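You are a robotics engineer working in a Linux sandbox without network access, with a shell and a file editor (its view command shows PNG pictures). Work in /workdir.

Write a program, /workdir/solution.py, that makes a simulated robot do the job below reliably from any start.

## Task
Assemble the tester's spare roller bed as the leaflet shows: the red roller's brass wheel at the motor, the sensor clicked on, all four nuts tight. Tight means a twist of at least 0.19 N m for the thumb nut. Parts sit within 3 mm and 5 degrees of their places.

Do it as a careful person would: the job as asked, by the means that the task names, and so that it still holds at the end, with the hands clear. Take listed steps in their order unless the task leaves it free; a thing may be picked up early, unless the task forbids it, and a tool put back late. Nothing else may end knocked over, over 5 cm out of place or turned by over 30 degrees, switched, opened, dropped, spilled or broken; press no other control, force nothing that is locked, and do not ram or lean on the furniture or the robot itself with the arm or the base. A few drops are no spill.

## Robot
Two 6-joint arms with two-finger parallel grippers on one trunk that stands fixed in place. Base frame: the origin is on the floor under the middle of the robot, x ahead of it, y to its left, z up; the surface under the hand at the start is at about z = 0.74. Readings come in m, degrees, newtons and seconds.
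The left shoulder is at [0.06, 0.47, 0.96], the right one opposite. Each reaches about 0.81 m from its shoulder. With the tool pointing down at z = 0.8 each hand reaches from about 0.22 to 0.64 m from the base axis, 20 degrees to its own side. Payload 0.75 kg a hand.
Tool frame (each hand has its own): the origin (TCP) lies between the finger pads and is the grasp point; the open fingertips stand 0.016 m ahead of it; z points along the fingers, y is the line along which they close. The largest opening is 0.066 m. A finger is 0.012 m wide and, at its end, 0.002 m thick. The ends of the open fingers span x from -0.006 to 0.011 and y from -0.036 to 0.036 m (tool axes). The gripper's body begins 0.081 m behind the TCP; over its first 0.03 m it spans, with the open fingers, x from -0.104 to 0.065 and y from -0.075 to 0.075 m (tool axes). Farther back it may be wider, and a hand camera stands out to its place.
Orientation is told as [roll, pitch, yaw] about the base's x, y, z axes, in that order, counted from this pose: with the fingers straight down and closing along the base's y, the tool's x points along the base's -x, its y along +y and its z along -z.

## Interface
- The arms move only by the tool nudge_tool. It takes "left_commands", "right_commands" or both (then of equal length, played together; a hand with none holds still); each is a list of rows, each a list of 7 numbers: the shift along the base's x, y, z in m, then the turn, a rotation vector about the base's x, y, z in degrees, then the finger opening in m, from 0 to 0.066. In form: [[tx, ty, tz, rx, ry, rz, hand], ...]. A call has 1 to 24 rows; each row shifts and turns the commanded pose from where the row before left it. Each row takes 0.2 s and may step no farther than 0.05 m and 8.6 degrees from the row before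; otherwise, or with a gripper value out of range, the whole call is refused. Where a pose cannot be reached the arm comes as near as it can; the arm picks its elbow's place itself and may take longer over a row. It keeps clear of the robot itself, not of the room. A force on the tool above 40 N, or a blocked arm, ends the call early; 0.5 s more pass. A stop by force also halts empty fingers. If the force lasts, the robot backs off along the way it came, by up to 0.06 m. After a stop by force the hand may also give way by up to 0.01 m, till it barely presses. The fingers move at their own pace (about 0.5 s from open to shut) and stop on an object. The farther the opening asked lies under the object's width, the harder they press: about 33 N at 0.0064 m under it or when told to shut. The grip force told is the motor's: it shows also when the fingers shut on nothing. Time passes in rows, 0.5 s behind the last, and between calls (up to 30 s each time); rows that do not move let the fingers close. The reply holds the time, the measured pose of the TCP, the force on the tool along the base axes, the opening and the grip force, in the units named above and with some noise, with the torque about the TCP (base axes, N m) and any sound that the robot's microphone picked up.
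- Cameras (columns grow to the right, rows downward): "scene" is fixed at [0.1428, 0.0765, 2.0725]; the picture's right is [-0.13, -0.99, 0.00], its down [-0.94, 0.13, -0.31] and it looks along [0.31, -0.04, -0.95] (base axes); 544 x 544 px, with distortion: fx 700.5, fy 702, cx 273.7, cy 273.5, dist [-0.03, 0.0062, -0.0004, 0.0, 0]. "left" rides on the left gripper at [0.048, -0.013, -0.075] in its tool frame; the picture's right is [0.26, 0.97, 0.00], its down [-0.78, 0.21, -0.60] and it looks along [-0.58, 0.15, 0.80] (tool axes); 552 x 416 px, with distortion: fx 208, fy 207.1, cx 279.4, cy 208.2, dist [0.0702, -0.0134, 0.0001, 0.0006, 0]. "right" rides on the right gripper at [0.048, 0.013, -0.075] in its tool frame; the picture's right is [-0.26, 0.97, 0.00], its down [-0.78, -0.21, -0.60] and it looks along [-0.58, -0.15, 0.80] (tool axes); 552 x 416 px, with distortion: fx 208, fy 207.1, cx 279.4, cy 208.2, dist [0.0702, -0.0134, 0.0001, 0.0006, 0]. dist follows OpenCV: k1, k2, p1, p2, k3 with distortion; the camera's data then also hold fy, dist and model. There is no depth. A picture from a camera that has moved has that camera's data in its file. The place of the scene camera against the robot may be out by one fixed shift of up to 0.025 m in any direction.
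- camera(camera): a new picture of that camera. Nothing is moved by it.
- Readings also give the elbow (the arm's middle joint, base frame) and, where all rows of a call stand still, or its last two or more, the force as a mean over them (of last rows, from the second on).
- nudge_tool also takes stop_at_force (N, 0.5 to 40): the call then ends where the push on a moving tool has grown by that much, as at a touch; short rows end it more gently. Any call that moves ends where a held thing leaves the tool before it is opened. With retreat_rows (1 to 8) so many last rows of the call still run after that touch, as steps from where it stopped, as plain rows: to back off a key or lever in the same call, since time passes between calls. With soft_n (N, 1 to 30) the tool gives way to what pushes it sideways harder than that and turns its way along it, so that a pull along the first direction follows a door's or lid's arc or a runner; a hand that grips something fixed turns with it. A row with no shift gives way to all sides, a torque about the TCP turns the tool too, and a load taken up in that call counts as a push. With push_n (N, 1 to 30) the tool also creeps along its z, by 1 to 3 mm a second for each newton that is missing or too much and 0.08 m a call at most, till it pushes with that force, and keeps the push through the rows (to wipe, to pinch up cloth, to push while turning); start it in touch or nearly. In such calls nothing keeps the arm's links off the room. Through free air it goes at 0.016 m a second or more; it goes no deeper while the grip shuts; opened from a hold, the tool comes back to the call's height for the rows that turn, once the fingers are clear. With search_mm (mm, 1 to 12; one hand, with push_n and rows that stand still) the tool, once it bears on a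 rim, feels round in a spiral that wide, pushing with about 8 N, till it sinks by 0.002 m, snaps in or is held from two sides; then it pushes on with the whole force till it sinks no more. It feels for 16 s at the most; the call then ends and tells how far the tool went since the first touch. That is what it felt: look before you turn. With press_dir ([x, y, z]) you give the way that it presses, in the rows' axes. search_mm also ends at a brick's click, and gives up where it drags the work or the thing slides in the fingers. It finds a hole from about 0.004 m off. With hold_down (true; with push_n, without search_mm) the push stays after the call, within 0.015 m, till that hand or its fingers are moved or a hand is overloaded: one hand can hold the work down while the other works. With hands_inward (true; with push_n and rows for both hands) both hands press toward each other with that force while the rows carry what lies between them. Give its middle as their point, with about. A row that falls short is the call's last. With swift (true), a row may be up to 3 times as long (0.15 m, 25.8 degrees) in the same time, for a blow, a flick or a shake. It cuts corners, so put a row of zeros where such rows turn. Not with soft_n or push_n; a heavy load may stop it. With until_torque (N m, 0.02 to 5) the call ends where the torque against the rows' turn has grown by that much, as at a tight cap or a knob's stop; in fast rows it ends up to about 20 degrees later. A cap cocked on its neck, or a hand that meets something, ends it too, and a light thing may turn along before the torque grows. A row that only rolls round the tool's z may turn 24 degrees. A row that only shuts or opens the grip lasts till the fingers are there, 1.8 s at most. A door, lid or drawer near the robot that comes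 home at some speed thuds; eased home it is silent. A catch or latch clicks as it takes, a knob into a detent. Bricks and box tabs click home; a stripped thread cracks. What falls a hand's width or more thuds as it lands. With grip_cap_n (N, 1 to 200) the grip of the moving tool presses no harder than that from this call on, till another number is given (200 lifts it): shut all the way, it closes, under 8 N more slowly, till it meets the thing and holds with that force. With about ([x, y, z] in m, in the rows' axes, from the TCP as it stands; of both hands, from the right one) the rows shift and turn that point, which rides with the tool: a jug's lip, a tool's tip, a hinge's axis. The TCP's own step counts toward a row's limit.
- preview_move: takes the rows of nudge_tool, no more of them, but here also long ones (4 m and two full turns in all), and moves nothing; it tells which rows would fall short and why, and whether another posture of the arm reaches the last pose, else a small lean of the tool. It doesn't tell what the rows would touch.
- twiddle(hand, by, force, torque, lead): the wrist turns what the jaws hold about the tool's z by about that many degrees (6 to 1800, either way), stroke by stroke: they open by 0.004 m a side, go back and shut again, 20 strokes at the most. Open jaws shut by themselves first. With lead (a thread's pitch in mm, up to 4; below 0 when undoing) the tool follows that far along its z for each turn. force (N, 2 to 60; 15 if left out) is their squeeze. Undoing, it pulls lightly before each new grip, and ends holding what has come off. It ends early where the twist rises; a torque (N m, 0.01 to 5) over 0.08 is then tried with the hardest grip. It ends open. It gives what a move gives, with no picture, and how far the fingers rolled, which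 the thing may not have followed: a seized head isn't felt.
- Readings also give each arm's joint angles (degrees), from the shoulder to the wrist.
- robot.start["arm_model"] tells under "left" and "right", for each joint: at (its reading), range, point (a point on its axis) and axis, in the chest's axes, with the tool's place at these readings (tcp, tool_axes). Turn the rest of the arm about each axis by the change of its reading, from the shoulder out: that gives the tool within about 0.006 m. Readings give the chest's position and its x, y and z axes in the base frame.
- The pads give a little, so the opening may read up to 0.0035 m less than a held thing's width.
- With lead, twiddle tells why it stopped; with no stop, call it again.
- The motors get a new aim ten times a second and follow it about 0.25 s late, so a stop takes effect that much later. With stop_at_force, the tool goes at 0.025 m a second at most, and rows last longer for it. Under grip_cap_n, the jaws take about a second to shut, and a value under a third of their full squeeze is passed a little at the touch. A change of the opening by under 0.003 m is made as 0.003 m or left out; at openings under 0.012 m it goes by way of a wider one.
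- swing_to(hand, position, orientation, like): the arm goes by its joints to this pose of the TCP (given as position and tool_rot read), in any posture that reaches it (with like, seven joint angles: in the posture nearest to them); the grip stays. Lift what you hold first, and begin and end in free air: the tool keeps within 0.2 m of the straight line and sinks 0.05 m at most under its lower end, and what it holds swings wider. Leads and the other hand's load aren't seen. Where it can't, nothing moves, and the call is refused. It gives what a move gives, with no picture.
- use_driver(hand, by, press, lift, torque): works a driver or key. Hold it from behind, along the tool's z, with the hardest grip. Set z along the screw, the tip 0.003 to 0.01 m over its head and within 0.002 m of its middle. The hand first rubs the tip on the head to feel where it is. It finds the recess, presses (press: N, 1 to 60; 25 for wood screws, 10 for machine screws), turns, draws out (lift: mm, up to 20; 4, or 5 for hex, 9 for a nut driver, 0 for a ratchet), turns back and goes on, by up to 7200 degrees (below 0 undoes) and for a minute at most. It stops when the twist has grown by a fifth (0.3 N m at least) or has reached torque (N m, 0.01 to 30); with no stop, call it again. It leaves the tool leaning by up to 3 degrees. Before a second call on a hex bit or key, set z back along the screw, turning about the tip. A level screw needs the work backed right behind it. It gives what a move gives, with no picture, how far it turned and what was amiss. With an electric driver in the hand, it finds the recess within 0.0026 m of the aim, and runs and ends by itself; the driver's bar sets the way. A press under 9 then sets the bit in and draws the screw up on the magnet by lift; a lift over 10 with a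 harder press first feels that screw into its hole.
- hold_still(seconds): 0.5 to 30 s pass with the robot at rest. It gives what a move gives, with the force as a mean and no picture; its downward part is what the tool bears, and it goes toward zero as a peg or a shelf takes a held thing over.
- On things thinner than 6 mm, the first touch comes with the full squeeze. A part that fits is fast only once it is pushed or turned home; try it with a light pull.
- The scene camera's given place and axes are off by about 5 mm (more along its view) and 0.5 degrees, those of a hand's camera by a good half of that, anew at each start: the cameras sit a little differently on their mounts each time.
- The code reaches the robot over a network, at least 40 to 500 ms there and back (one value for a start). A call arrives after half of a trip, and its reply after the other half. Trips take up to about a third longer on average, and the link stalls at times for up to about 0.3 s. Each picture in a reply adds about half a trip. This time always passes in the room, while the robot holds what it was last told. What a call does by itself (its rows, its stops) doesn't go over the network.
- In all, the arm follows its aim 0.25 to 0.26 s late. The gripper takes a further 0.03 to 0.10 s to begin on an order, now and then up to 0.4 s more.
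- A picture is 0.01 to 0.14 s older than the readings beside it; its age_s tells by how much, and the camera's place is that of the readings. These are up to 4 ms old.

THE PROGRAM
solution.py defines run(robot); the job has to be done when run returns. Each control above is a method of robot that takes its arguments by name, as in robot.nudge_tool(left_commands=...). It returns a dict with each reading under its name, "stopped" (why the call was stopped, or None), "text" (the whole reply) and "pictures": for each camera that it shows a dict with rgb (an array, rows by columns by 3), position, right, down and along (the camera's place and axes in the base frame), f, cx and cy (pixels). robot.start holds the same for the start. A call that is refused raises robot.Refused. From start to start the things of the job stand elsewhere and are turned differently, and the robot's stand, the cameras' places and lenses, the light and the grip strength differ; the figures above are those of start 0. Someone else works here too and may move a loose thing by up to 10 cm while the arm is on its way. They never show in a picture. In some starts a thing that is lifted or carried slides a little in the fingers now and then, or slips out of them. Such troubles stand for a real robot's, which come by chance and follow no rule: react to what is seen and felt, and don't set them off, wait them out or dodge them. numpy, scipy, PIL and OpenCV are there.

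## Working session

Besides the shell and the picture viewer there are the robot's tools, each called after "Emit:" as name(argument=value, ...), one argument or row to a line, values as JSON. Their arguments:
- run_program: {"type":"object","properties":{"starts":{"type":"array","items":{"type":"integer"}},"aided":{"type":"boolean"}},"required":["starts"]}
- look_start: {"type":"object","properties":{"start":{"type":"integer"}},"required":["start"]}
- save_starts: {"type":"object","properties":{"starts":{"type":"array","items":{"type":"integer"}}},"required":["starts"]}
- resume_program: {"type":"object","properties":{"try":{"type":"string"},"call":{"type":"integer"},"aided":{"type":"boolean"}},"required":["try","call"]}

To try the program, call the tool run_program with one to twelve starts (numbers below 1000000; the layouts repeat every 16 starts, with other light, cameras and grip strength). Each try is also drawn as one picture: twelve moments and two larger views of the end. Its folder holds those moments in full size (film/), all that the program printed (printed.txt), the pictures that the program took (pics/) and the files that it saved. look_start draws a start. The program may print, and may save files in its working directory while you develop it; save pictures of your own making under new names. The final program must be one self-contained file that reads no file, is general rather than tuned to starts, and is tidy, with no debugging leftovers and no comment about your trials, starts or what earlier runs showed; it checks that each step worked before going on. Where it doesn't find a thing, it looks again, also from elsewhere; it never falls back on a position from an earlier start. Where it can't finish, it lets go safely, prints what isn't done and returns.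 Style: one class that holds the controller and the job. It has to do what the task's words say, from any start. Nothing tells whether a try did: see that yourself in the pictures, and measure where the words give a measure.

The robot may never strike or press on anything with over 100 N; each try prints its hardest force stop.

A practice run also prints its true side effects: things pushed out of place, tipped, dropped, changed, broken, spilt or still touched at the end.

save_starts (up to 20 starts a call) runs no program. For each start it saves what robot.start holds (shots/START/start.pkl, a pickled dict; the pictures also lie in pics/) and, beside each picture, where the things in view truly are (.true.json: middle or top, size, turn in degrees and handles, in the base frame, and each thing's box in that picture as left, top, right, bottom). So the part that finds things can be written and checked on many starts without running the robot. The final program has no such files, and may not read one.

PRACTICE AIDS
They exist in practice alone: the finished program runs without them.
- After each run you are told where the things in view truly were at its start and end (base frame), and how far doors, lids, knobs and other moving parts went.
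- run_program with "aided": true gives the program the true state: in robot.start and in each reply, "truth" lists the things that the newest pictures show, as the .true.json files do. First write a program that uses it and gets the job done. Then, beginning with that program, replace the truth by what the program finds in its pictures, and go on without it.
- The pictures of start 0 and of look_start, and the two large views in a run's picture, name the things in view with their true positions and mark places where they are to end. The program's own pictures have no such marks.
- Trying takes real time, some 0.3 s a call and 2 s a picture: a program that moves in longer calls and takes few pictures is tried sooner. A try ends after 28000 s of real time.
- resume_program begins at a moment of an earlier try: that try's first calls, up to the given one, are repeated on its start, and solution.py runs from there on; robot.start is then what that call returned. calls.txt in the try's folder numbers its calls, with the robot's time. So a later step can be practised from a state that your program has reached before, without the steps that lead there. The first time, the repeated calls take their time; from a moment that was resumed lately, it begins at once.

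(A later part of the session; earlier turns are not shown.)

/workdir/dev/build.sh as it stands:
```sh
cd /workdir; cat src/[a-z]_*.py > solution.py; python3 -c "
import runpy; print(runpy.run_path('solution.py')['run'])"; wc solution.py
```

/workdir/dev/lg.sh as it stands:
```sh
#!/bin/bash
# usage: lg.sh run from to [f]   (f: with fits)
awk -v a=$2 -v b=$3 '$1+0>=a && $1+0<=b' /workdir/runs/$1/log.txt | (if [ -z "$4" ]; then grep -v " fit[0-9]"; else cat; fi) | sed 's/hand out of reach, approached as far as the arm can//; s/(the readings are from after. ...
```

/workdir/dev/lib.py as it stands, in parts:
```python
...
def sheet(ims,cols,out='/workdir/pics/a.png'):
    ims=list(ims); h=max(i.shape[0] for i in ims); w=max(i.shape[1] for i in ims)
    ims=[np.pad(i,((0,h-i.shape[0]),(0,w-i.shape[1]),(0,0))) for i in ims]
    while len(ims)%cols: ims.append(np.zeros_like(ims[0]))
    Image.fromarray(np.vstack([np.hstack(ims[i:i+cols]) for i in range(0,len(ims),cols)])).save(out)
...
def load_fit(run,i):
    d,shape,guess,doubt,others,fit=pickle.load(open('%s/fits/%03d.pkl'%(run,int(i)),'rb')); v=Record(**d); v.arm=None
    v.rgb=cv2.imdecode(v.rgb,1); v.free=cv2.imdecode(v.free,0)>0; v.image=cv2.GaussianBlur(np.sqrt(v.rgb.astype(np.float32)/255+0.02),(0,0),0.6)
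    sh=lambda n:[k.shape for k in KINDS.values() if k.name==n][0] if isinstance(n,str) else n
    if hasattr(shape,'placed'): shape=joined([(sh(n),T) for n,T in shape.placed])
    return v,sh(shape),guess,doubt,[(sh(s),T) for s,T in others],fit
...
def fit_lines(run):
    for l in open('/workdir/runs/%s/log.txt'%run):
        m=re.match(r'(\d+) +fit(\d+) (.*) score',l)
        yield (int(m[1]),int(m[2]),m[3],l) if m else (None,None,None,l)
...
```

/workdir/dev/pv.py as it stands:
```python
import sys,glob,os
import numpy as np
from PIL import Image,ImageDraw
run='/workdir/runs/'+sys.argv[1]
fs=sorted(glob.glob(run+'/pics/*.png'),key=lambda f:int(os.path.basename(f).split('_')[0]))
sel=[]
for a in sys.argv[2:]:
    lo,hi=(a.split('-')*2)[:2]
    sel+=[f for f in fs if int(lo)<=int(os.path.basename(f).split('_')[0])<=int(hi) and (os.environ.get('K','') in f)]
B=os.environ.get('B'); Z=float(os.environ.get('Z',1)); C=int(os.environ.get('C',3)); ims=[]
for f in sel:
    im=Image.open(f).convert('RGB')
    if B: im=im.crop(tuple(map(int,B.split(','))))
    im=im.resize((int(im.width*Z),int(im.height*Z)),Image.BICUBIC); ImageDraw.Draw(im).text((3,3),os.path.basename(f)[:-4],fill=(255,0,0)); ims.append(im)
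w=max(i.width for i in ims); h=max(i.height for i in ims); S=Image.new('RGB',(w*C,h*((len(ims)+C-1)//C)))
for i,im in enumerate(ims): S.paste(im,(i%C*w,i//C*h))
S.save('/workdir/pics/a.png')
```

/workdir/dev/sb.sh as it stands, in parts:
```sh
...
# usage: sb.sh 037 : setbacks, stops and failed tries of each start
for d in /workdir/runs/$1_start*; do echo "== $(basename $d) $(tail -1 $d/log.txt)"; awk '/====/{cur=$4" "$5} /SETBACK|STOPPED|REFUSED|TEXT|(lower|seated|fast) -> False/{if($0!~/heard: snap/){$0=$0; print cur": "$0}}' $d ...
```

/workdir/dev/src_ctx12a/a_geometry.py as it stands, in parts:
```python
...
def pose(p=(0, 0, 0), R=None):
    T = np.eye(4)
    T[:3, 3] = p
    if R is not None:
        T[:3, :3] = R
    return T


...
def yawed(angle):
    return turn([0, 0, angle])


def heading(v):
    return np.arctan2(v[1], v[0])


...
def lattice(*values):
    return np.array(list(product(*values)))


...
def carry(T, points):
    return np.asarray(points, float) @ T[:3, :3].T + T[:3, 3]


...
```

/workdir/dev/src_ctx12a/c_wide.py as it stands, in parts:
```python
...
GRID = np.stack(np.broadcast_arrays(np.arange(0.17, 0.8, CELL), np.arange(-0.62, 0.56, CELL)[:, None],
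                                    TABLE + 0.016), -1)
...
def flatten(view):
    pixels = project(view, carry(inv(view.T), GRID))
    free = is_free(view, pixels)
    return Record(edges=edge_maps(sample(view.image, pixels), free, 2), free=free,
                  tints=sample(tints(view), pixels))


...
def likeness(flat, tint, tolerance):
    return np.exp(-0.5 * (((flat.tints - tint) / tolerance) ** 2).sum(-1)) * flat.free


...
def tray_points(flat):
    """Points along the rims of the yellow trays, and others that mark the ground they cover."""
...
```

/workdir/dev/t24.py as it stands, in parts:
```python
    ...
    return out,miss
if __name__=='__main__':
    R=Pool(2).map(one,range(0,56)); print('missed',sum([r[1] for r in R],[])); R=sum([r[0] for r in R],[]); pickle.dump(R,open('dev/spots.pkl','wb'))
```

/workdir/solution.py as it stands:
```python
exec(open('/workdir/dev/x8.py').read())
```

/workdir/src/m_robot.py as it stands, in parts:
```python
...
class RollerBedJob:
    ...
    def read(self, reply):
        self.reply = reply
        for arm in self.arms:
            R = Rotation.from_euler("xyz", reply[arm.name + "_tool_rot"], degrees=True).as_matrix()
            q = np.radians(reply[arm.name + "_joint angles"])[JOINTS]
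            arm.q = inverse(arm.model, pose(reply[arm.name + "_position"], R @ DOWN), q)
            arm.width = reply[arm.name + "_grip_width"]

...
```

```bash
cd /workdir; sh dev/build.sh >/dev/null; for s in 25 41 217 44; do echo "=== $s"; grep -E "close_view|make_room|slide|SETBACK|STOPPED|pick |sidestep|free_place" runs/048_start$s/log.txt | sed 's/(the readings are.*//; s/  */ /g' | cut -c1-170; done
```

```text
=== 25
58 close_view -> right [ 587.2 -386.74 760. ] far 534 lean 1 roll 0 yaw 90
58 make_room -> False [ 588.76 -383.62 761.33]
59 pick right [ 588.76 -383.62 761.33] tilt 1 lean 1 roll -0 yaw 90
60 sidestep -> 0
65 pick -> 0.0153 [ 0.54 0. 1.26 -0.26 -0.11 -0.12]
86 close_view -> right [ 662.59 -368. 759.29] far 611 lean 13 roll 6 yaw -89
91 slide -> [ 665.15 -366.33 752.67] [28.91 -0.14 0. ] lean 15 roll -1 yaw 10
91 make_room -> True [ 665.13 -366.34 752.67]
95 close_view -> right [ 660.95 -367.12 759.47] far 610 lean 13 roll 6 yaw -88
100 slide -> [ 664.01 -360.44 756.28] [26.04 -0.08 0. ] lean 15 roll -0 yaw 10
100 make_room -> True [ 663.97 -360.31 756.28]
104 close_view -> right [ 664.03 -366.23 759. ] far 613 lean 17 roll 11 yaw -88
105 pick right [ 667.31 -360.65 755.12] tilt 0 lean 17 roll 12 yaw -88
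106 sidestep -> 0
112 SETBACK in pick : the clamp bar wasn't gripped
120 close_view -> right [ 664.2 -366.53 758.61] far 613 lean 16 roll 11 yaw -87
126 slide -> [ 667.48 -360.45 754.39] [ 43.85 -60.39 0. ] lean 19 roll 1 yaw 6
126 make_room -> True [ 667.43 -360.37 754.39]
130 close_view -> right [ 673.31 -371.45 758.9 ] far 621 lean 16 roll 11 yaw -88
135 slide -> [ 677.27 -365.13 754.57] [ 45.19 -60.96 0. ] lean 21 roll 1 yaw 5
135 make_room -> True [ 677.22 -365.08 754.57]
139 close_view -> right [ 686.71 -380.62 758.7 ] far 633 lean 17 roll 17 yaw -93
141 pick right [ 690.17 -375.21 754.8 ] tilt 0 lean 22 roll -18 yaw 90
142 sidestep -> 0
149 pick -> 0.0153 [ 1.75 -0.71 -2.17 0.09 0.18 0.56]
149 free_place -> [ 0.33 -0.35 0.76] lean 22 roll -18 yaw -87
161 close_view -> right [ 319. -360.3 757.89] far 281 lean 5 roll 0 yaw 90
162 pick right [ 321.2 -361.94 749.43] tilt 7 lean 8 roll -7 yaw 89
163 sidestep -> 0
168 STOPPED stopped in row 4 (right hand): the force on the tool passed its limit at 40 N 
170 SETBACK in move : stopped in row 4 (right hand): the force on the tool passed its limit at 40 N 
179 close_view -> right [ 319.65 -360.76 757.73] far 282 lean 5 roll 0 yaw 89
179 make_room -> False [ 321.11 -361.33 750.38]
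180 pick right [ 321.11 -361.33 750.38] tilt 1 lean 5 roll -0 yaw 90
181 sidestep -> 0
188 pick -> 0.0153 [-0.59 0. 0.35 -0.02 -0.13 0.14]
=== 41
60 close_view -> right [ 589.65 -385.8 758.4 ] far 536 lean 1 roll 0 yaw 90
60 make_room -> False [ 590.47 -382.99 761.75]
61 pick right [ 590.47 -382.99 761.75] tilt 1 lean 1 roll -0 yaw 90
62 sidestep -> 0
69 pick -> 0.0154 [ 0.03 0. 2.16 -0.15 0.01 0.28]
90 close_view -> right [ 664.31 -366.65 758.06] far 613 lean 12 roll -12 yaw 90
90 make_room -> False [ 665.78 -364.82 758.75]
91 pick right [ 665.78 -364.82 758.75] tilt 13 lean 11 roll -11 yaw 90
92 sidestep -> 0
96 SETBACK in pick : the clamp bar wasn't gripped
104 close_view -> right [ 659.36 -364.49 758.37] far 609 lean 13 roll 6 yaw -88
110 STOPPED stopped in row 10 (right hand): the force on the tool passed its limit at 40 N 
113 slide -> [ 664.37 -360.05 755.1 ] [ 47.44 -60.16 0. ] lean 21 roll -0 yaw 6
113 make_room -> True [ 664.37 -360.07 755.1 ]
117 close_view -> right [ 659.58 -364.77 758.05] far 609 lean 11 roll 11 yaw -89
126 slide -> [ 662.39 -361.18 754.29] [-26.4 0.02 0. ] lean 9 roll -1 yaw 10
126 make_room -> True [ 662.35 -361.17 754.29]
130 close_view -> right [ 658.9 -364.38 758.18] far 608 lean 13 roll 6 yaw -88
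131 pick right [ 663.68 -360.01 755.3 ] tilt 0 lean 17 roll 12 yaw -88
132 sidestep -> 5
136 SETBACK in pick : the clamp bar wasn't gripped
144 close_view -> right [ 663.14 -363.74 758.78] far 612 lean 11 roll -11 yaw 91
150 slide -> [ 667.44 -364.48 755.58] [36.54 0.06 0. ] lean 18 roll -0 yaw 10
150 make_room -> True [ 667.44 -364.49 755.58]
154 close_view -> right [ 664.1 -363.89 758.88] far 613 lean 17 roll 12 yaw -86
159 slide -> [ 666.63 -360.36 754.59] [ 45.2 -60.11 0. ] lean 18 roll 1 yaw 6
159 make_room -> True [ 666.58 -360.31 754.59]
164 close_view -> right [ 663.75 -364.96 757.86] far 613 lean 16 roll 11 yaw -87
165 pick right [ 667.36 -360.83 754.31] tilt 1 lean 17 roll 13 yaw -88
166 sidestep -> 5
173 pick -> 0.0154 [-1.12 -0.33 -1.57 0.1 0.09 0.24]
173 free_place -> [ 0.32 -0.36 0.76] lean 17 roll 12 yaw 92
185 close_view -> right [ 321.78 -351.16 760.12] far 288 lean 6 roll 1 yaw 90
186 pick right [ 322.89 -358.41 749.42] tilt 7 lean 8 roll -7 yaw 90
187 sidestep -> 0
193 STOPPED stopped in row 1 (right hand): the force on the tool passed its limit at 47 N 
194 pick -> 0.0154 [-1.55 0. -2.93 0.03 0.03 -0.5 ]
=== 217
69 close_view -> right [ 589.07 -383.3 759.25] far 536 lean 0 roll 0 yaw 90
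69 make_room -> False [ 589.87 -382.55 762.32]
70 pick right [ 589.87 -382.55 762.32] tilt 1 lean 1 roll -0 yaw 90
71 sidestep -> 0
76 pick -> 0.0152 [-0.01 0. -0.02 -0.07 0.08 -0.07]
96 close_view -> right [ 664.2 -365.17 758.74] far 613 lean 12 roll -12 yaw 90
101 slide -> [ 663.9 -364.16 758.36] [36.07 0.08 0. ] lean 16 roll -0 yaw 10
101 make_room -> True [ 665.17 -364.2 758.36]
107 close_view -> right [ 659.12 -365.44 757.94] far 608 lean 11 roll -11 yaw 90
113 slide -> [ 662.74 -364.22 755.44] [35.25 0.08 0. ] lean 17 roll -0 yaw 10
113 make_room -> True [ 662.75 -364.24 755.44]
119 close_view -> right [ 660.15 -365.41 758.1 ] far 609 lean 13 roll 6 yaw -88
120 pick right [ 665.37 -360.17 756.14] tilt 0 lean 17 roll 12 yaw -88
121 sidestep -> 0
125 SETBACK in pick : the clamp bar wasn't gripped
137 close_view -> right [ 660.39 -365.85 757.57] far 609 lean 14 roll 6 yaw -88
143 slide -> [ 666.4 -360.39 755.47] [ 45.66 -59.95 0. ] lean 19 roll 1 yaw 6
143 make_room -> True [ 666.4 -360.4 755.47]
149 close_view -> right [ 659.22 -366.63 758.03] far 608 lean 11 roll 11 yaw -90
157 slide -> [ 663.48 -362.41 754.93] [-25.51 -0.05 0. ] lean 8 roll -1 yaw 10
157 make_room -> True [ 663.47 -362.42 754.93]
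163 close_view -> right [ 659.19 -366.67 757.98] far 608 lean 11 roll 11 yaw -89
164 pick right [ 663.54 -362.37 754.38] tilt 0 lean 12 roll 12 yaw -90
165 sidestep -> 0
170 pick -> 0.0152 [-0.16 -0.54 -2.53 0.29 0.08 0.02]
170 free_place -> [ 0.34 -0.36 0.76] lean 12 roll 12 yaw 60
183 close_view -> right [ 342.99 -357.51 757.31] far 304 lean 0 roll 0 yaw 60
184 pick right [ 342.24 -358.6 750.18] tilt 1 lean 1 roll -0 yaw 60
185 sidestep -> 0
190 pick -> 0.0152 [-0.67 0. 1.38 -0.06 0.02 0.1 ]
=== 44
55 close_view -> right [ 513.62 -296.15 759.58] far 486 lean 17 roll -0 yaw 105
55 make_room -> False [ 514.68 -292.42 761.87]
56 pick right [ 514.68 -292.42 761.87] tilt 0 lean 18 roll -0 yaw 105
57 sidestep -> 0
62 pick -> 0.0152 [-0.19 0. 1.42 0.07 -0.09 0.14]
82 close_view -> right [ 625.13 -225.21 758.84] far 616 lean 24 roll 0 yaw -93
87 slide -> [ 629.15 -224.47 752.69] [19.35 -0.84 0. ] lean 14 roll 1 yaw 23
87 make_room -> True [ 629.17 -224.4 752.69]
91 close_view -> right [ 637.6 -221.94 758.49] far 629 lean 17 roll -11 yaw 90
91 make_room -> False [ 642.6 -225.25 752.33]
92 pick right [ 642.6 -225.25 752.33] tilt 0 lean 17 roll -12 yaw 89
93 sidestep -> 0
100 pick -> 0.0152 [ 1.03 -0.36 -1.68 0.27 0.09 0.25]
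100 free_place -> [ 0.32 -0.42 0.76] lean 17 roll -12 yaw 2
111 close_view -> right [ 321.89 -415.31 758.68] far 268 lean 1 roll -0 yaw -2
112 pick right [ 322.41 -421.07 748.41] tilt 8 lean 8 roll -8 yaw -1
113 sidestep -> 0
118 STOPPED stopped in row 4 (right hand): the force on the tool passed its limit at 46 N 
120 SETBACK in move : stopped in row 4 (right hand): the force on the tool passed its limit at 46 N 
127 close_view -> right [ 321.85 -415.29 758.74] far 268 lean 6 roll -0 yaw -2
127 make_room -> False [ 322.6 -420.24 751.23]
128 pick right [ 322.6 -420.24 751.23] tilt 0 lean 6 roll 0 yaw -1
129 sidestep -> 0
134 pick -> 0.0152 [ 0.34 -0. -0.16 0.13 -0.21 0.2 ]
```

```bash
cd /workdir; dev/lg.sh 048_start44 110 118 f | cut -c1-150; dev/lg.sh 048_start44 127 129 f | cut -c1-150; dev/lg.sh 048_start25 160 164 f | cut -c1-150; cat dev/sf.py; grep -n "BAR_HEIGHT\|^TABLE" src/[ab]*.py
```

```text
111 close_view -> right [ 321.89 -415.31 758.68] far 268 lean 1 roll -0 yaw -2
111 fit42 clamp bar score 0.65 sup 136 [-2.79 4.36 -8.58 -0.03 0.12 0.69]
111 fit43 clamp bar score 0.58 sup 102 [-3.54 -6.8 2.75 -0.13 -0.62 -0.27]
111 fit44 clamp bar score 0.62 sup 135 [-2.47 3.17 -4.56 0.12 -2.39 -0.36]
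111 fit45 clamp bar score 0.80 sup 121 [ -2.77 3.14 -12.13 -0.01 0.8 0.65]
111 fit46 clamp bar score 0.82 sup 170 [ 0.25 0.63 -11.19 7.9 1.69 0.21]
111 fit47 clamp bar score 0.62 sup 116 [ 0.01 1.43 0.06 -2.9 0.61 -2.6 ]
111 fit48 clamp bar score 0.63 sup 137 [-0.04 -0.62 -6.54 1.58 -1.9 -0.86]
111 fit49 clamp bar score 0.81 sup 122 [ 0.1 -1.11 -11.56 -0.23 0.92 -0.02]
112 pick right [ 322.41 -421.07 748.41] tilt 8 lean 8 roll -8 yaw -1
113 fit50 clamp bar score 0.57 sup 120 [-0.19 0.26 -0.64 -0.05 0.34 0.26]
113 sidestep -> 0
115 fit51 clamp bar score 0.63 sup 101 [-0.2 -0.7 -0.51 0.47 0.77 -0.02]
118 STOPPED stopped in row 4 (right hand): the force on the tool passed its limit at 46 N 
127 close_view -> right [ 321.85 -415.29 758.74] far 268 lean 6 roll -0 yaw -2
127 fit53 clamp bar score 0.68 sup 143 [-2.75 4.14 -8.37 -0.03 0.18 0.66]
127 fit54 clamp bar score 0.58 sup 104 [-5.21 -7.02 2.51 -0.15 -0.55 -0.47]
127 fit55 clamp bar score 0.66 sup 139 [-3.48 2.77 -4.23 0.08 -2.85 -0.59]
127 fit56 clamp bar score 0.81 sup 124 [ -2.44 2.97 -11.8 -0.01 1.01 0.63]
127 make_room -> False [ 322.6 -420.24 751.23]
128 pick right [ 322.6 -420.24 751.23] tilt 0 lean 6 roll 0 yaw -1
129 fit57 clamp bar score 0.68 sup 143 [ 0.32 0.15 -0.51 0.07 0.35 0.03]
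129 sidestep -> 0
161 close_view -> right [ 319. -360.3 757.89] far 281 lean 5 roll 0 yaw 90
161 fit57 clamp bar score 0.65 sup 137 [-1.36 -2.99 -8.77 -0.1 -0.51 0.79]
161 fit58 clamp bar score 0.51 sup 107 [ 2.38 -12.08 -0.51 0.15 -0.44 1.74]
161 fit59 clamp bar score 0.82 sup 173 [ -1.71 -1.55 -11.96 0.29 -1.32 0.71]
161 fit60 clamp bar score 0.77 sup 162 [-0.57 -1.77 -4.6 0.05 2.88 -0.37]
161 fit61 clamp bar score 0.85 sup 180 [ -0.7 -0.19 -10.17 -6.52 -1.61 0.14]
161 fit62 clamp bar score 0.73 sup 150 [ 3.74 -12.05 3.52 -6.27 0.79 11.19]
161 fit63 clamp bar score 0.82 sup 126 [ -0.5 1.29 -11.1 0.32 -1.15 -0.08]
161 fit64 clamp bar score 0.77 sup 163 [ 0.8 1.6 -4.22 0.86 3.45 -1.48]
162 pick right [ 321.2 -361.94 749.43] tilt 7 lean 8 roll -7 yaw 89
163 fit65 clamp bar score 0.63 sup 133 [-0.87 -0.36 -1.78 -0.41 -1.5 0.23]
163 sidestep -> 0
exec(open('/workdir/dev/lib.py').read())
# sf.py run:fit[+fit] ...   env B=x0,y0,x1,y1 crop (in picture px), Z zoom, C cols
ims=[]; z=float(os.environ.get('Z',2)); box=[int(x) for x in os.environ.get('B','0,0,552,544').split(',')]
run=None
for a in sys.argv[1:]:
    if ':' in a: run,a=a.split(':')
    items=[]; txt=''
    for k,i in enumerate(a.split('+')):
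        v,shape,guess,doubt,others,fit=load_fit('/workdir/runs/'+run,i)
        if os.environ.get('G'): items.append((shape,guess,(0,200,255),others))
        items.append((shape,fit.T,[(255,0,0),(0,0,255)][k],others)); txt+=' %s %.2f %.0f'%(i,fit.score,fit.support)
    zz=int(np.ceil(z)); im=overlay(v,[] if os.environ.get('N') else items,zz,mask=not os.environ.get('N'))[box[1]*zz:box[3]*zz,box[0]*zz:box[2]*zz].copy()
    if zz!=z: im=cv2.resize(im,None,fx=z/zz,fy=z/zz,interpolation=cv2.INTER_AREA)
    cv2.putText(im,run[4:]+txt,(4,16),0,.55,(255,0,255),2); ims.append(im)
sheet(ims,int(os.environ.get('C',3)))
src/a_geometry.py:15:TABLE = 0.74
src/b_models.py:87:SENSOR_HEIGHT, BAR_HEIGHT, NUT_HEIGHT, THREAD_PITCH = 23.3, 11.6, 15, 1.25
src/b_models.py:135:    add_box(shape, (-109.9, 109.9), (-8, 8), (-BAR_HEIGHT, 0))
```

```bash
cd /workdir; ls runs/048_start25/pics | tr '\n' ' ' | cut -c1-900; echo; K=right Z=1 C=3 python3 dev/pv.py 048_start25 100-170; dev/lg.sh 048_start25 86 107 f | cut -c1-120; grep -n -A16 "def tray_points" src/c_wide.py
```

```text
000_left.json 000_left.png 000_right.json 000_right.png 000_scene.json 000_scene.png 002_left.json 002_left.png 004_right.json 004_right.png 008_scene.json 008_scene.png 011_left.json 011_left.png 013_left.json 013_left.png 017_left.json 017_left.png 021_right.json 021_right.png 024_right.json 024_right.png 027_right.json 027_right.png 029_scene.json 029_scene.png 030_scene.json 030_scene.png 033_left.json 033_left.png 043_right.json 043_right.png 072_scene.json 072_scene.png 074_right.json 074_right.png 077_right.json 077_right.png 079_right.json 079_right.png 084_right.json 084_right.png 086_right.json 086_right.png 089_right.json 089_right.png 098_right.json 098_right.png 104_right.json 104_right.png 108_right.json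 108_right.png 117_scene.json 117_scene.png 119_right.json 119_right.png 128_scene.json 128_scene.png 130_right.json 130_right.png 133_right.json 133_right.png 135_right.jso

86 close_view -> right [ 662.59 -368. 759.29] far 611 lean 13 roll 6 yaw -89
86 fit28 clamp bar score 0.79 sup 167 [ 3.68 -1.07 -6.93 -0.18 -0.05 0.75]
86 fit29 clamp bar score 0.65 sup 135 [ 8.94 -1.8 1.3 -0.32 -0.74 -0.36]
86 fit30 clamp bar score 0.63 sup 132 [ 9.43 -1.1 -3.26 -0.06 0.02 0.73]
86 fit31 clamp bar score 0.76 sup 161 [ 8.75 0.25 -1.86 -0.2 -0.4 0.91]
91 slide -> [ 665.15 -366.33 752.67] [28.91 -0.14 0. ] lean 15 roll -1 yaw 10
91 make_room -> True [ 665.13 -366.34 752.67]
93 spot_parts -> scene ssor(384 -457 1.81) rler(518 131 1.53) iler(521 227 1.58) iler(516 83 1.56) iler(519 179 1.55) cb
95 close_view -> right [ 660.95 -367.12 759.47] far 610 lean 13 roll 6 yaw -88
95 fit32 clamp bar score 0.78 sup 164 [ 7.64 -2.14 -3.32 -0.4 1.3 -1.51]
95 fit33 clamp bar score 0.65 sup 135 [ 6.61 -0.58 -0.11 -0.42 1.46 -0.33]
95 fit34 clamp bar score 0.66 sup 137 [ 6.45 -2.36 -3.87 -0.36 -0.05 -1.49]
95 fit35 clamp bar score 0.73 sup 153 [ 6.42 -1.36 -2.88 -0.2 -0.58 -1.29]
100 slide -> [ 664.01 -360.44 756.28] [26.04 -0.08 0. ] lean 15 roll -0 yaw 10
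100 make_room -> True [ 663.97 -360.31 756.28]
102 spot_parts -> scene ssor(384 -457 1.80) rler(518 131 1.53) iler(515 82 1.57) iler(521 227 1.57) iler(519 179 1.53) c
104 close_view -> right [ 664.03 -366.23 759. ] far 613 lean 17 roll 11 yaw -88
104 fit36 clamp bar score 0.90 sup 190 [ 7.4 -3.18 -4.48 -0.43 0.21 0.45]
104 fit37 clamp bar score 0.68 sup 141 [ 6.32 1.28 -1.17 -0.57 -0.49 -1.12]
104 fit38 clamp bar score 0.82 sup 172 [ 6.55 -3.05 -5.54 -0.17 -1.13 0.28]
104 fit39 clamp bar score 0.65 sup 137 [ 5.79 -2.36 -2.94 -0.14 -1.88 1.1 ]
105 pick right [ 667.31 -360.65 755.12] tilt 0 lean 17 roll 12 yaw -88
106 fit40 clamp bar score 0.92 sup 194 [ 0.05 -0.64 -0.34 -0.27 0.25 -0.03]
106 sidestep -> 0
94:def tray_points(flat):
95-    """Points along the rims of the yellow trays, and others that mark the ground they cover."""
96-    def morphed(mask, operation, size):
97-        return cv2.morphologyEx(mask.astype(np.uint8), operation, np.ones((size, size), np.uint8))
98-
99-    yellow = morphed(likeness(flat, *TRAY_TINT) > 0.2, cv2.MORPH_CLOSE, 15)
100-    yellow &= morphed(yellow | ~flat.free, cv2.MORPH_OPEN, 25)
101-    trays = np.zeros_like(yellow)
102-    for contour in cv2.findContours(yellow, cv2.RETR_EXTERNAL, cv2.CHAIN_APPROX_SIMPLE)[0]:
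103-        cv2.fillConvexPoly(trays, cv2.convexHull(contour), 1)
104-    rims = trays * morphed(flat.free, cv2.MORPH_ERODE, 7) > morphed(trays, cv2.MORPH_ERODE, 3)
105-    return np.r_[GRID[rims][::2] - UP * 0.003, GRID[::8, ::8][trays[::8, ::8] > 0] - UP * 0.03]
106-
107-
```

View /workdir/pics/a.png

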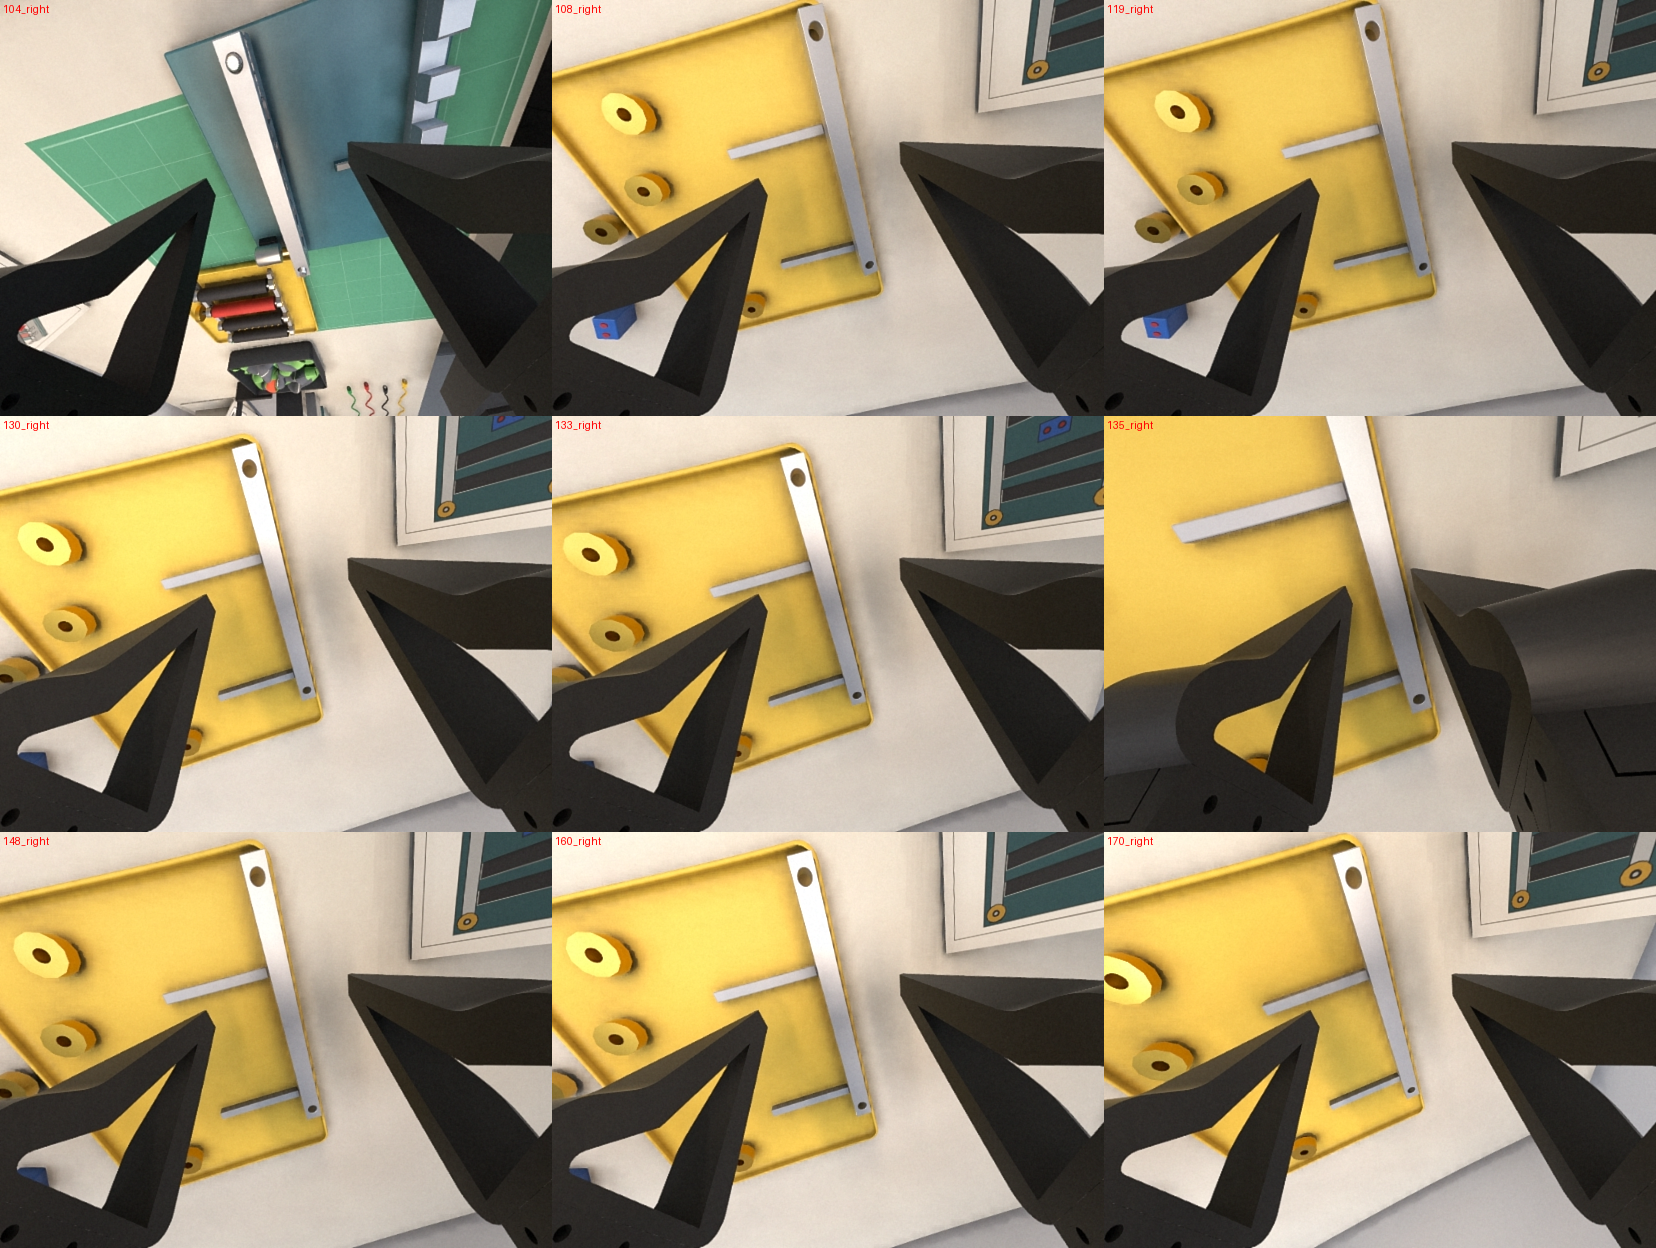

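```bash
cd /workdir; sed -n 1,45p src/c_wide.py; cat > dev/t77.py <<'EOF'
exec(open('/workdir/dev/lib.py').read())
def cases(pat):
    for run in sorted(glob.glob('/workdir/runs/'+pat)):
        name=os.path.basename(run); fits=[]
        for n,i,what,l in fit_lines(name):
            if 'close_view' in l: fits=[]
            if what=='clamp bar': fits.append(i)
            m=re.match(r'(\d+) +make_room -> (\w+) \[(.*)\]',l)
            if m:
                p=np.array(m[3].split(),float)/1e3; L=[load_fit(run,i) for i in fits]
                v,_,_,_,_,f=min(L,key=lambda x:np.linalg.norm((x[0].T@x[5].T)[:3,3]-p))
                yield name,int(m[1]),m[2],v,v.T@f.T
if __name__=='__main__':
    ims=[]
    for name,n,r,v,T in cases('048_*'):
        if T[0,3]<0.6 and r=='False': continue
        flat=flatten(v); corners=carry(T,BAR.shape.solids[0]); axes=pose(corners.mean(0),yawed(heading(T[:3,0])))
        P=carry(axes,lattice(np.arange(-.15,.15,.001),np.arange(-.05,.05,.001),[0])); 
        step=GRID[1,0,0]-GRID[0,0,0],GRID[0,1,1]-GRID[0,0,1]
        ij=((P[:,:2]-GRID[0,0,:2])/step).reshape(300,100,2).astype(np.float32)
        y=(likeness(flat,*TRAY_TINT)>0.2).astype(np.uint8)*200+(~flat.free)*np.uint8(60)
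        im=np.dstack([cv2.remap(y.astype(np.uint8),ij[...,1],ij[...,0],cv2.INTER_NEAREST)]*3); im[...,2]//=3
        X,Y,Z=carry(inv(axes),tray_points(flat)).T
        for a,b in zip(X[Z>-0.012],Y[Z>-0.012]):
            if abs(a)<.149 and abs(b)<.049: im[int(a*1e3+150),int(b*1e3+50)]=(255,0,0)
        im=im.copy(); cv2.rectangle(im,(42,40),(58,260),(0,160,255),1); cv2.putText(im,name[9:]+':%d'%n,(2,12),0,.42,(255,255,255),1); im[:,-1]=255
        ims.append(cv2.resize(im,None,fx=1.3,fy=1.3))
    print(len(ims)); sheet(ims,12)
EOF
python3 dev/t77.py
```

```text
# Spotting things anywhere on the table, in a view laid flat on a grid

CELL = 2 * MM
GRID = np.stack(np.broadcast_arrays(np.arange(0.17, 0.8, CELL), np.arange(-0.62, 0.56, CELL)[:, None],
                                    TABLE + 0.016), -1)


def tints(view):
    """Red and blue against green, and brightness, as logarithms relative to the table's white."""
    red, green, blue = np.moveaxis(np.log(view.rgb.astype(np.float32) + 8), -1, 0)
    tint = np.stack([red - green, blue - green, (red + green + blue) / 3], -1)
    seen = tint[view.free]
    pale = (np.abs(seen[:, :2]).sum(1) < 0.5) & (seen[:, 2] >= np.median(seen[:, 2]))
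    return tint - np.median(seen[pale] if pale.any() else seen, 0)


def flatten(view):
    pixels = project(view, carry(inv(view.T), GRID))
    free = is_free(view, pixels)
    return Record(edges=edge_maps(sample(view.image, pixels), free, 2), free=free,
                  tints=sample(tints(view), pixels))


def outline_of(shape, count):
    """Points around the main solid as seen from above, and their normals, as complex numbers."""
    corners = shape.solids[0][:, :2].round(6)
    corners = corners[ConvexHull(corners).vertices] @ (1, 1j)
    sides = np.roll(corners, -1) - corners
    ends = np.cumsum(abs(sides))
    along = (np.arange(count) + 0.5) / count * ends[-1]
    i = np.searchsorted(ends, along)
    return corners[i] + sides[i] * (1 - (ends[i] - along) / abs(sides[i])), sides[i] * 1j


def likeness(flat, tint, tolerance):
    return np.exp(-0.5 * (((flat.tints - tint) / tolerance) ** 2).sum(-1)) * flat.free


def sweep(flat, kind, most):
    """The places where a kind's outline and colour match best: rows of score, x, y, yaw."""
    outline, normals = outline_of(kind.shape, 48)
    inner = outline.mean() + 0.7 * (outline[::2] - outline.mean())
    size, pad = flat.free.shape, 90
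    maps = np.r_[flat.edges, [likeness(flat, *kind.tint)]].astype(np.float32)
    maps = np.pad(maps, ((0, 0), (pad, pad), (pad, pad)))
36/workdir/dev/t77.py:20: RuntimeWarning: divide by zero encountered in divide
  ij=((P[:,:2]-GRID[0,0,:2])/step).reshape(300,100,2).astype(np.float32)
```

View /workdir/pics/a.png

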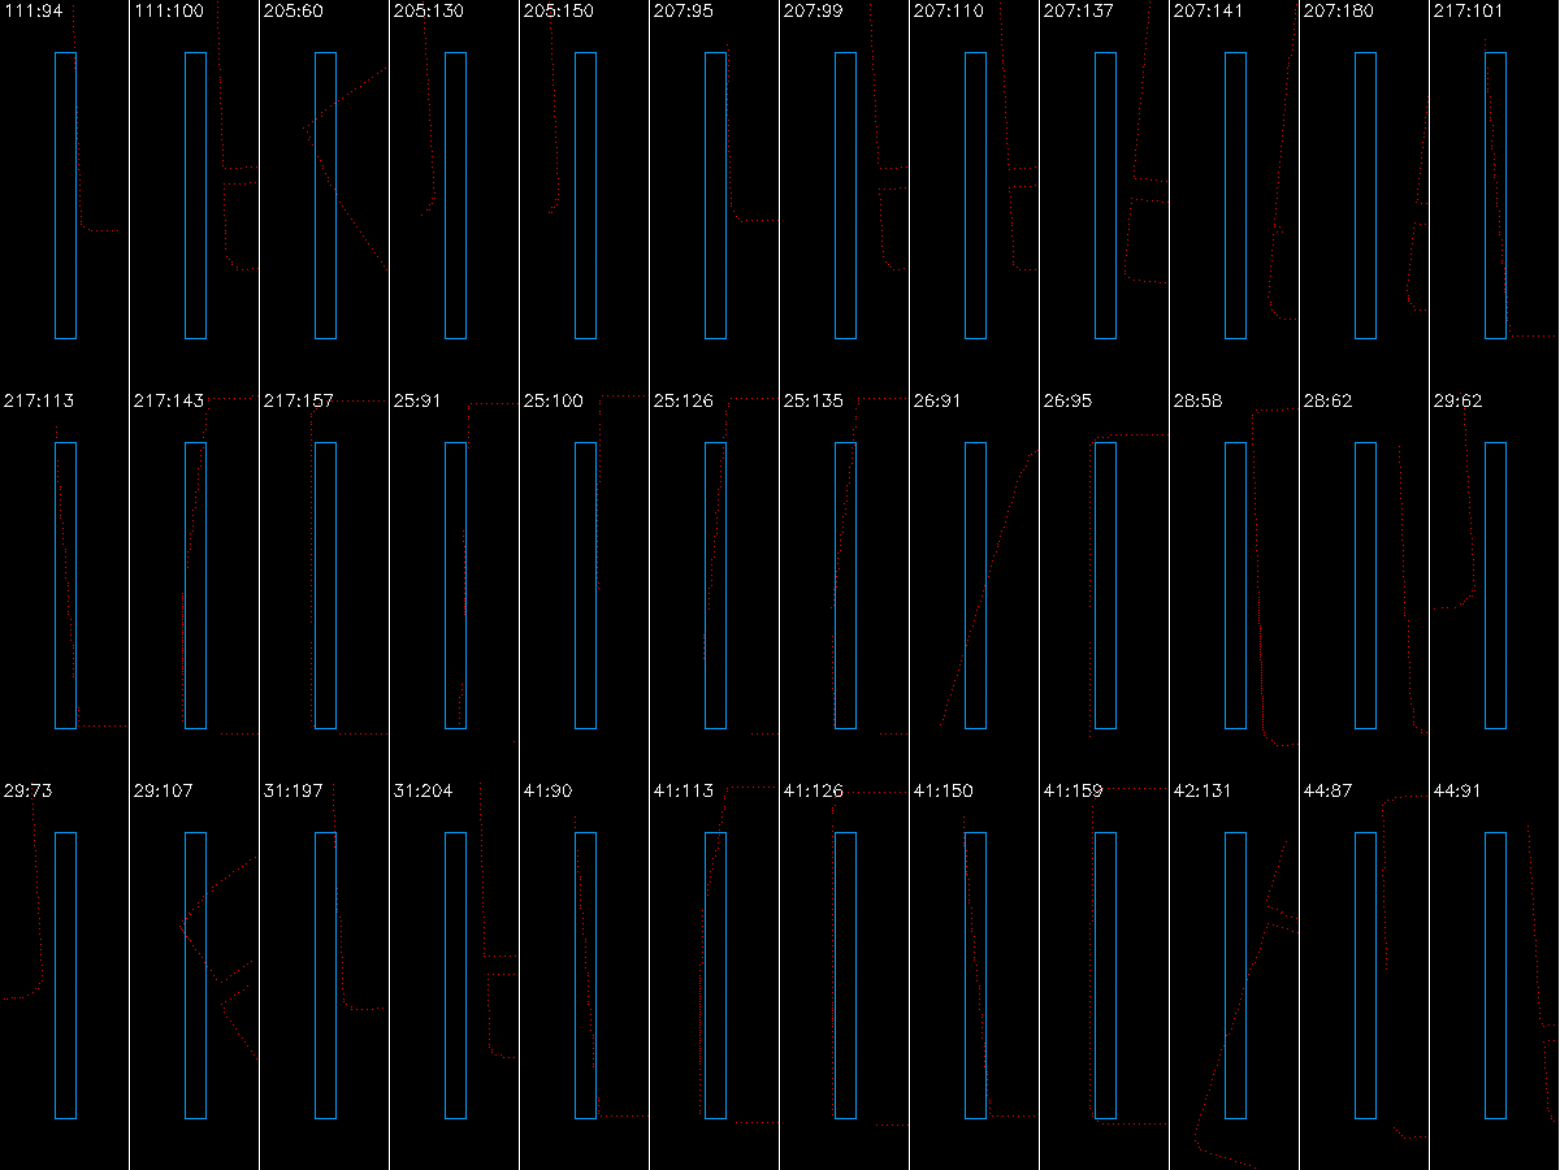

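```bash
cd /workdir; sed -i 's/step=GRID\[1,0,0\].*/step=CELL/; s/ij\[...,1\],ij\[...,0\]/ij[...,0].copy(),ij[...,1].copy()/' dev/t77.py; sed -i 's/im\[...,2\]\/\/=3/im[...,2]\/\/=3; im\/\/=2/' dev/t77.py; python3 dev/t77.py
```

```text
36
```

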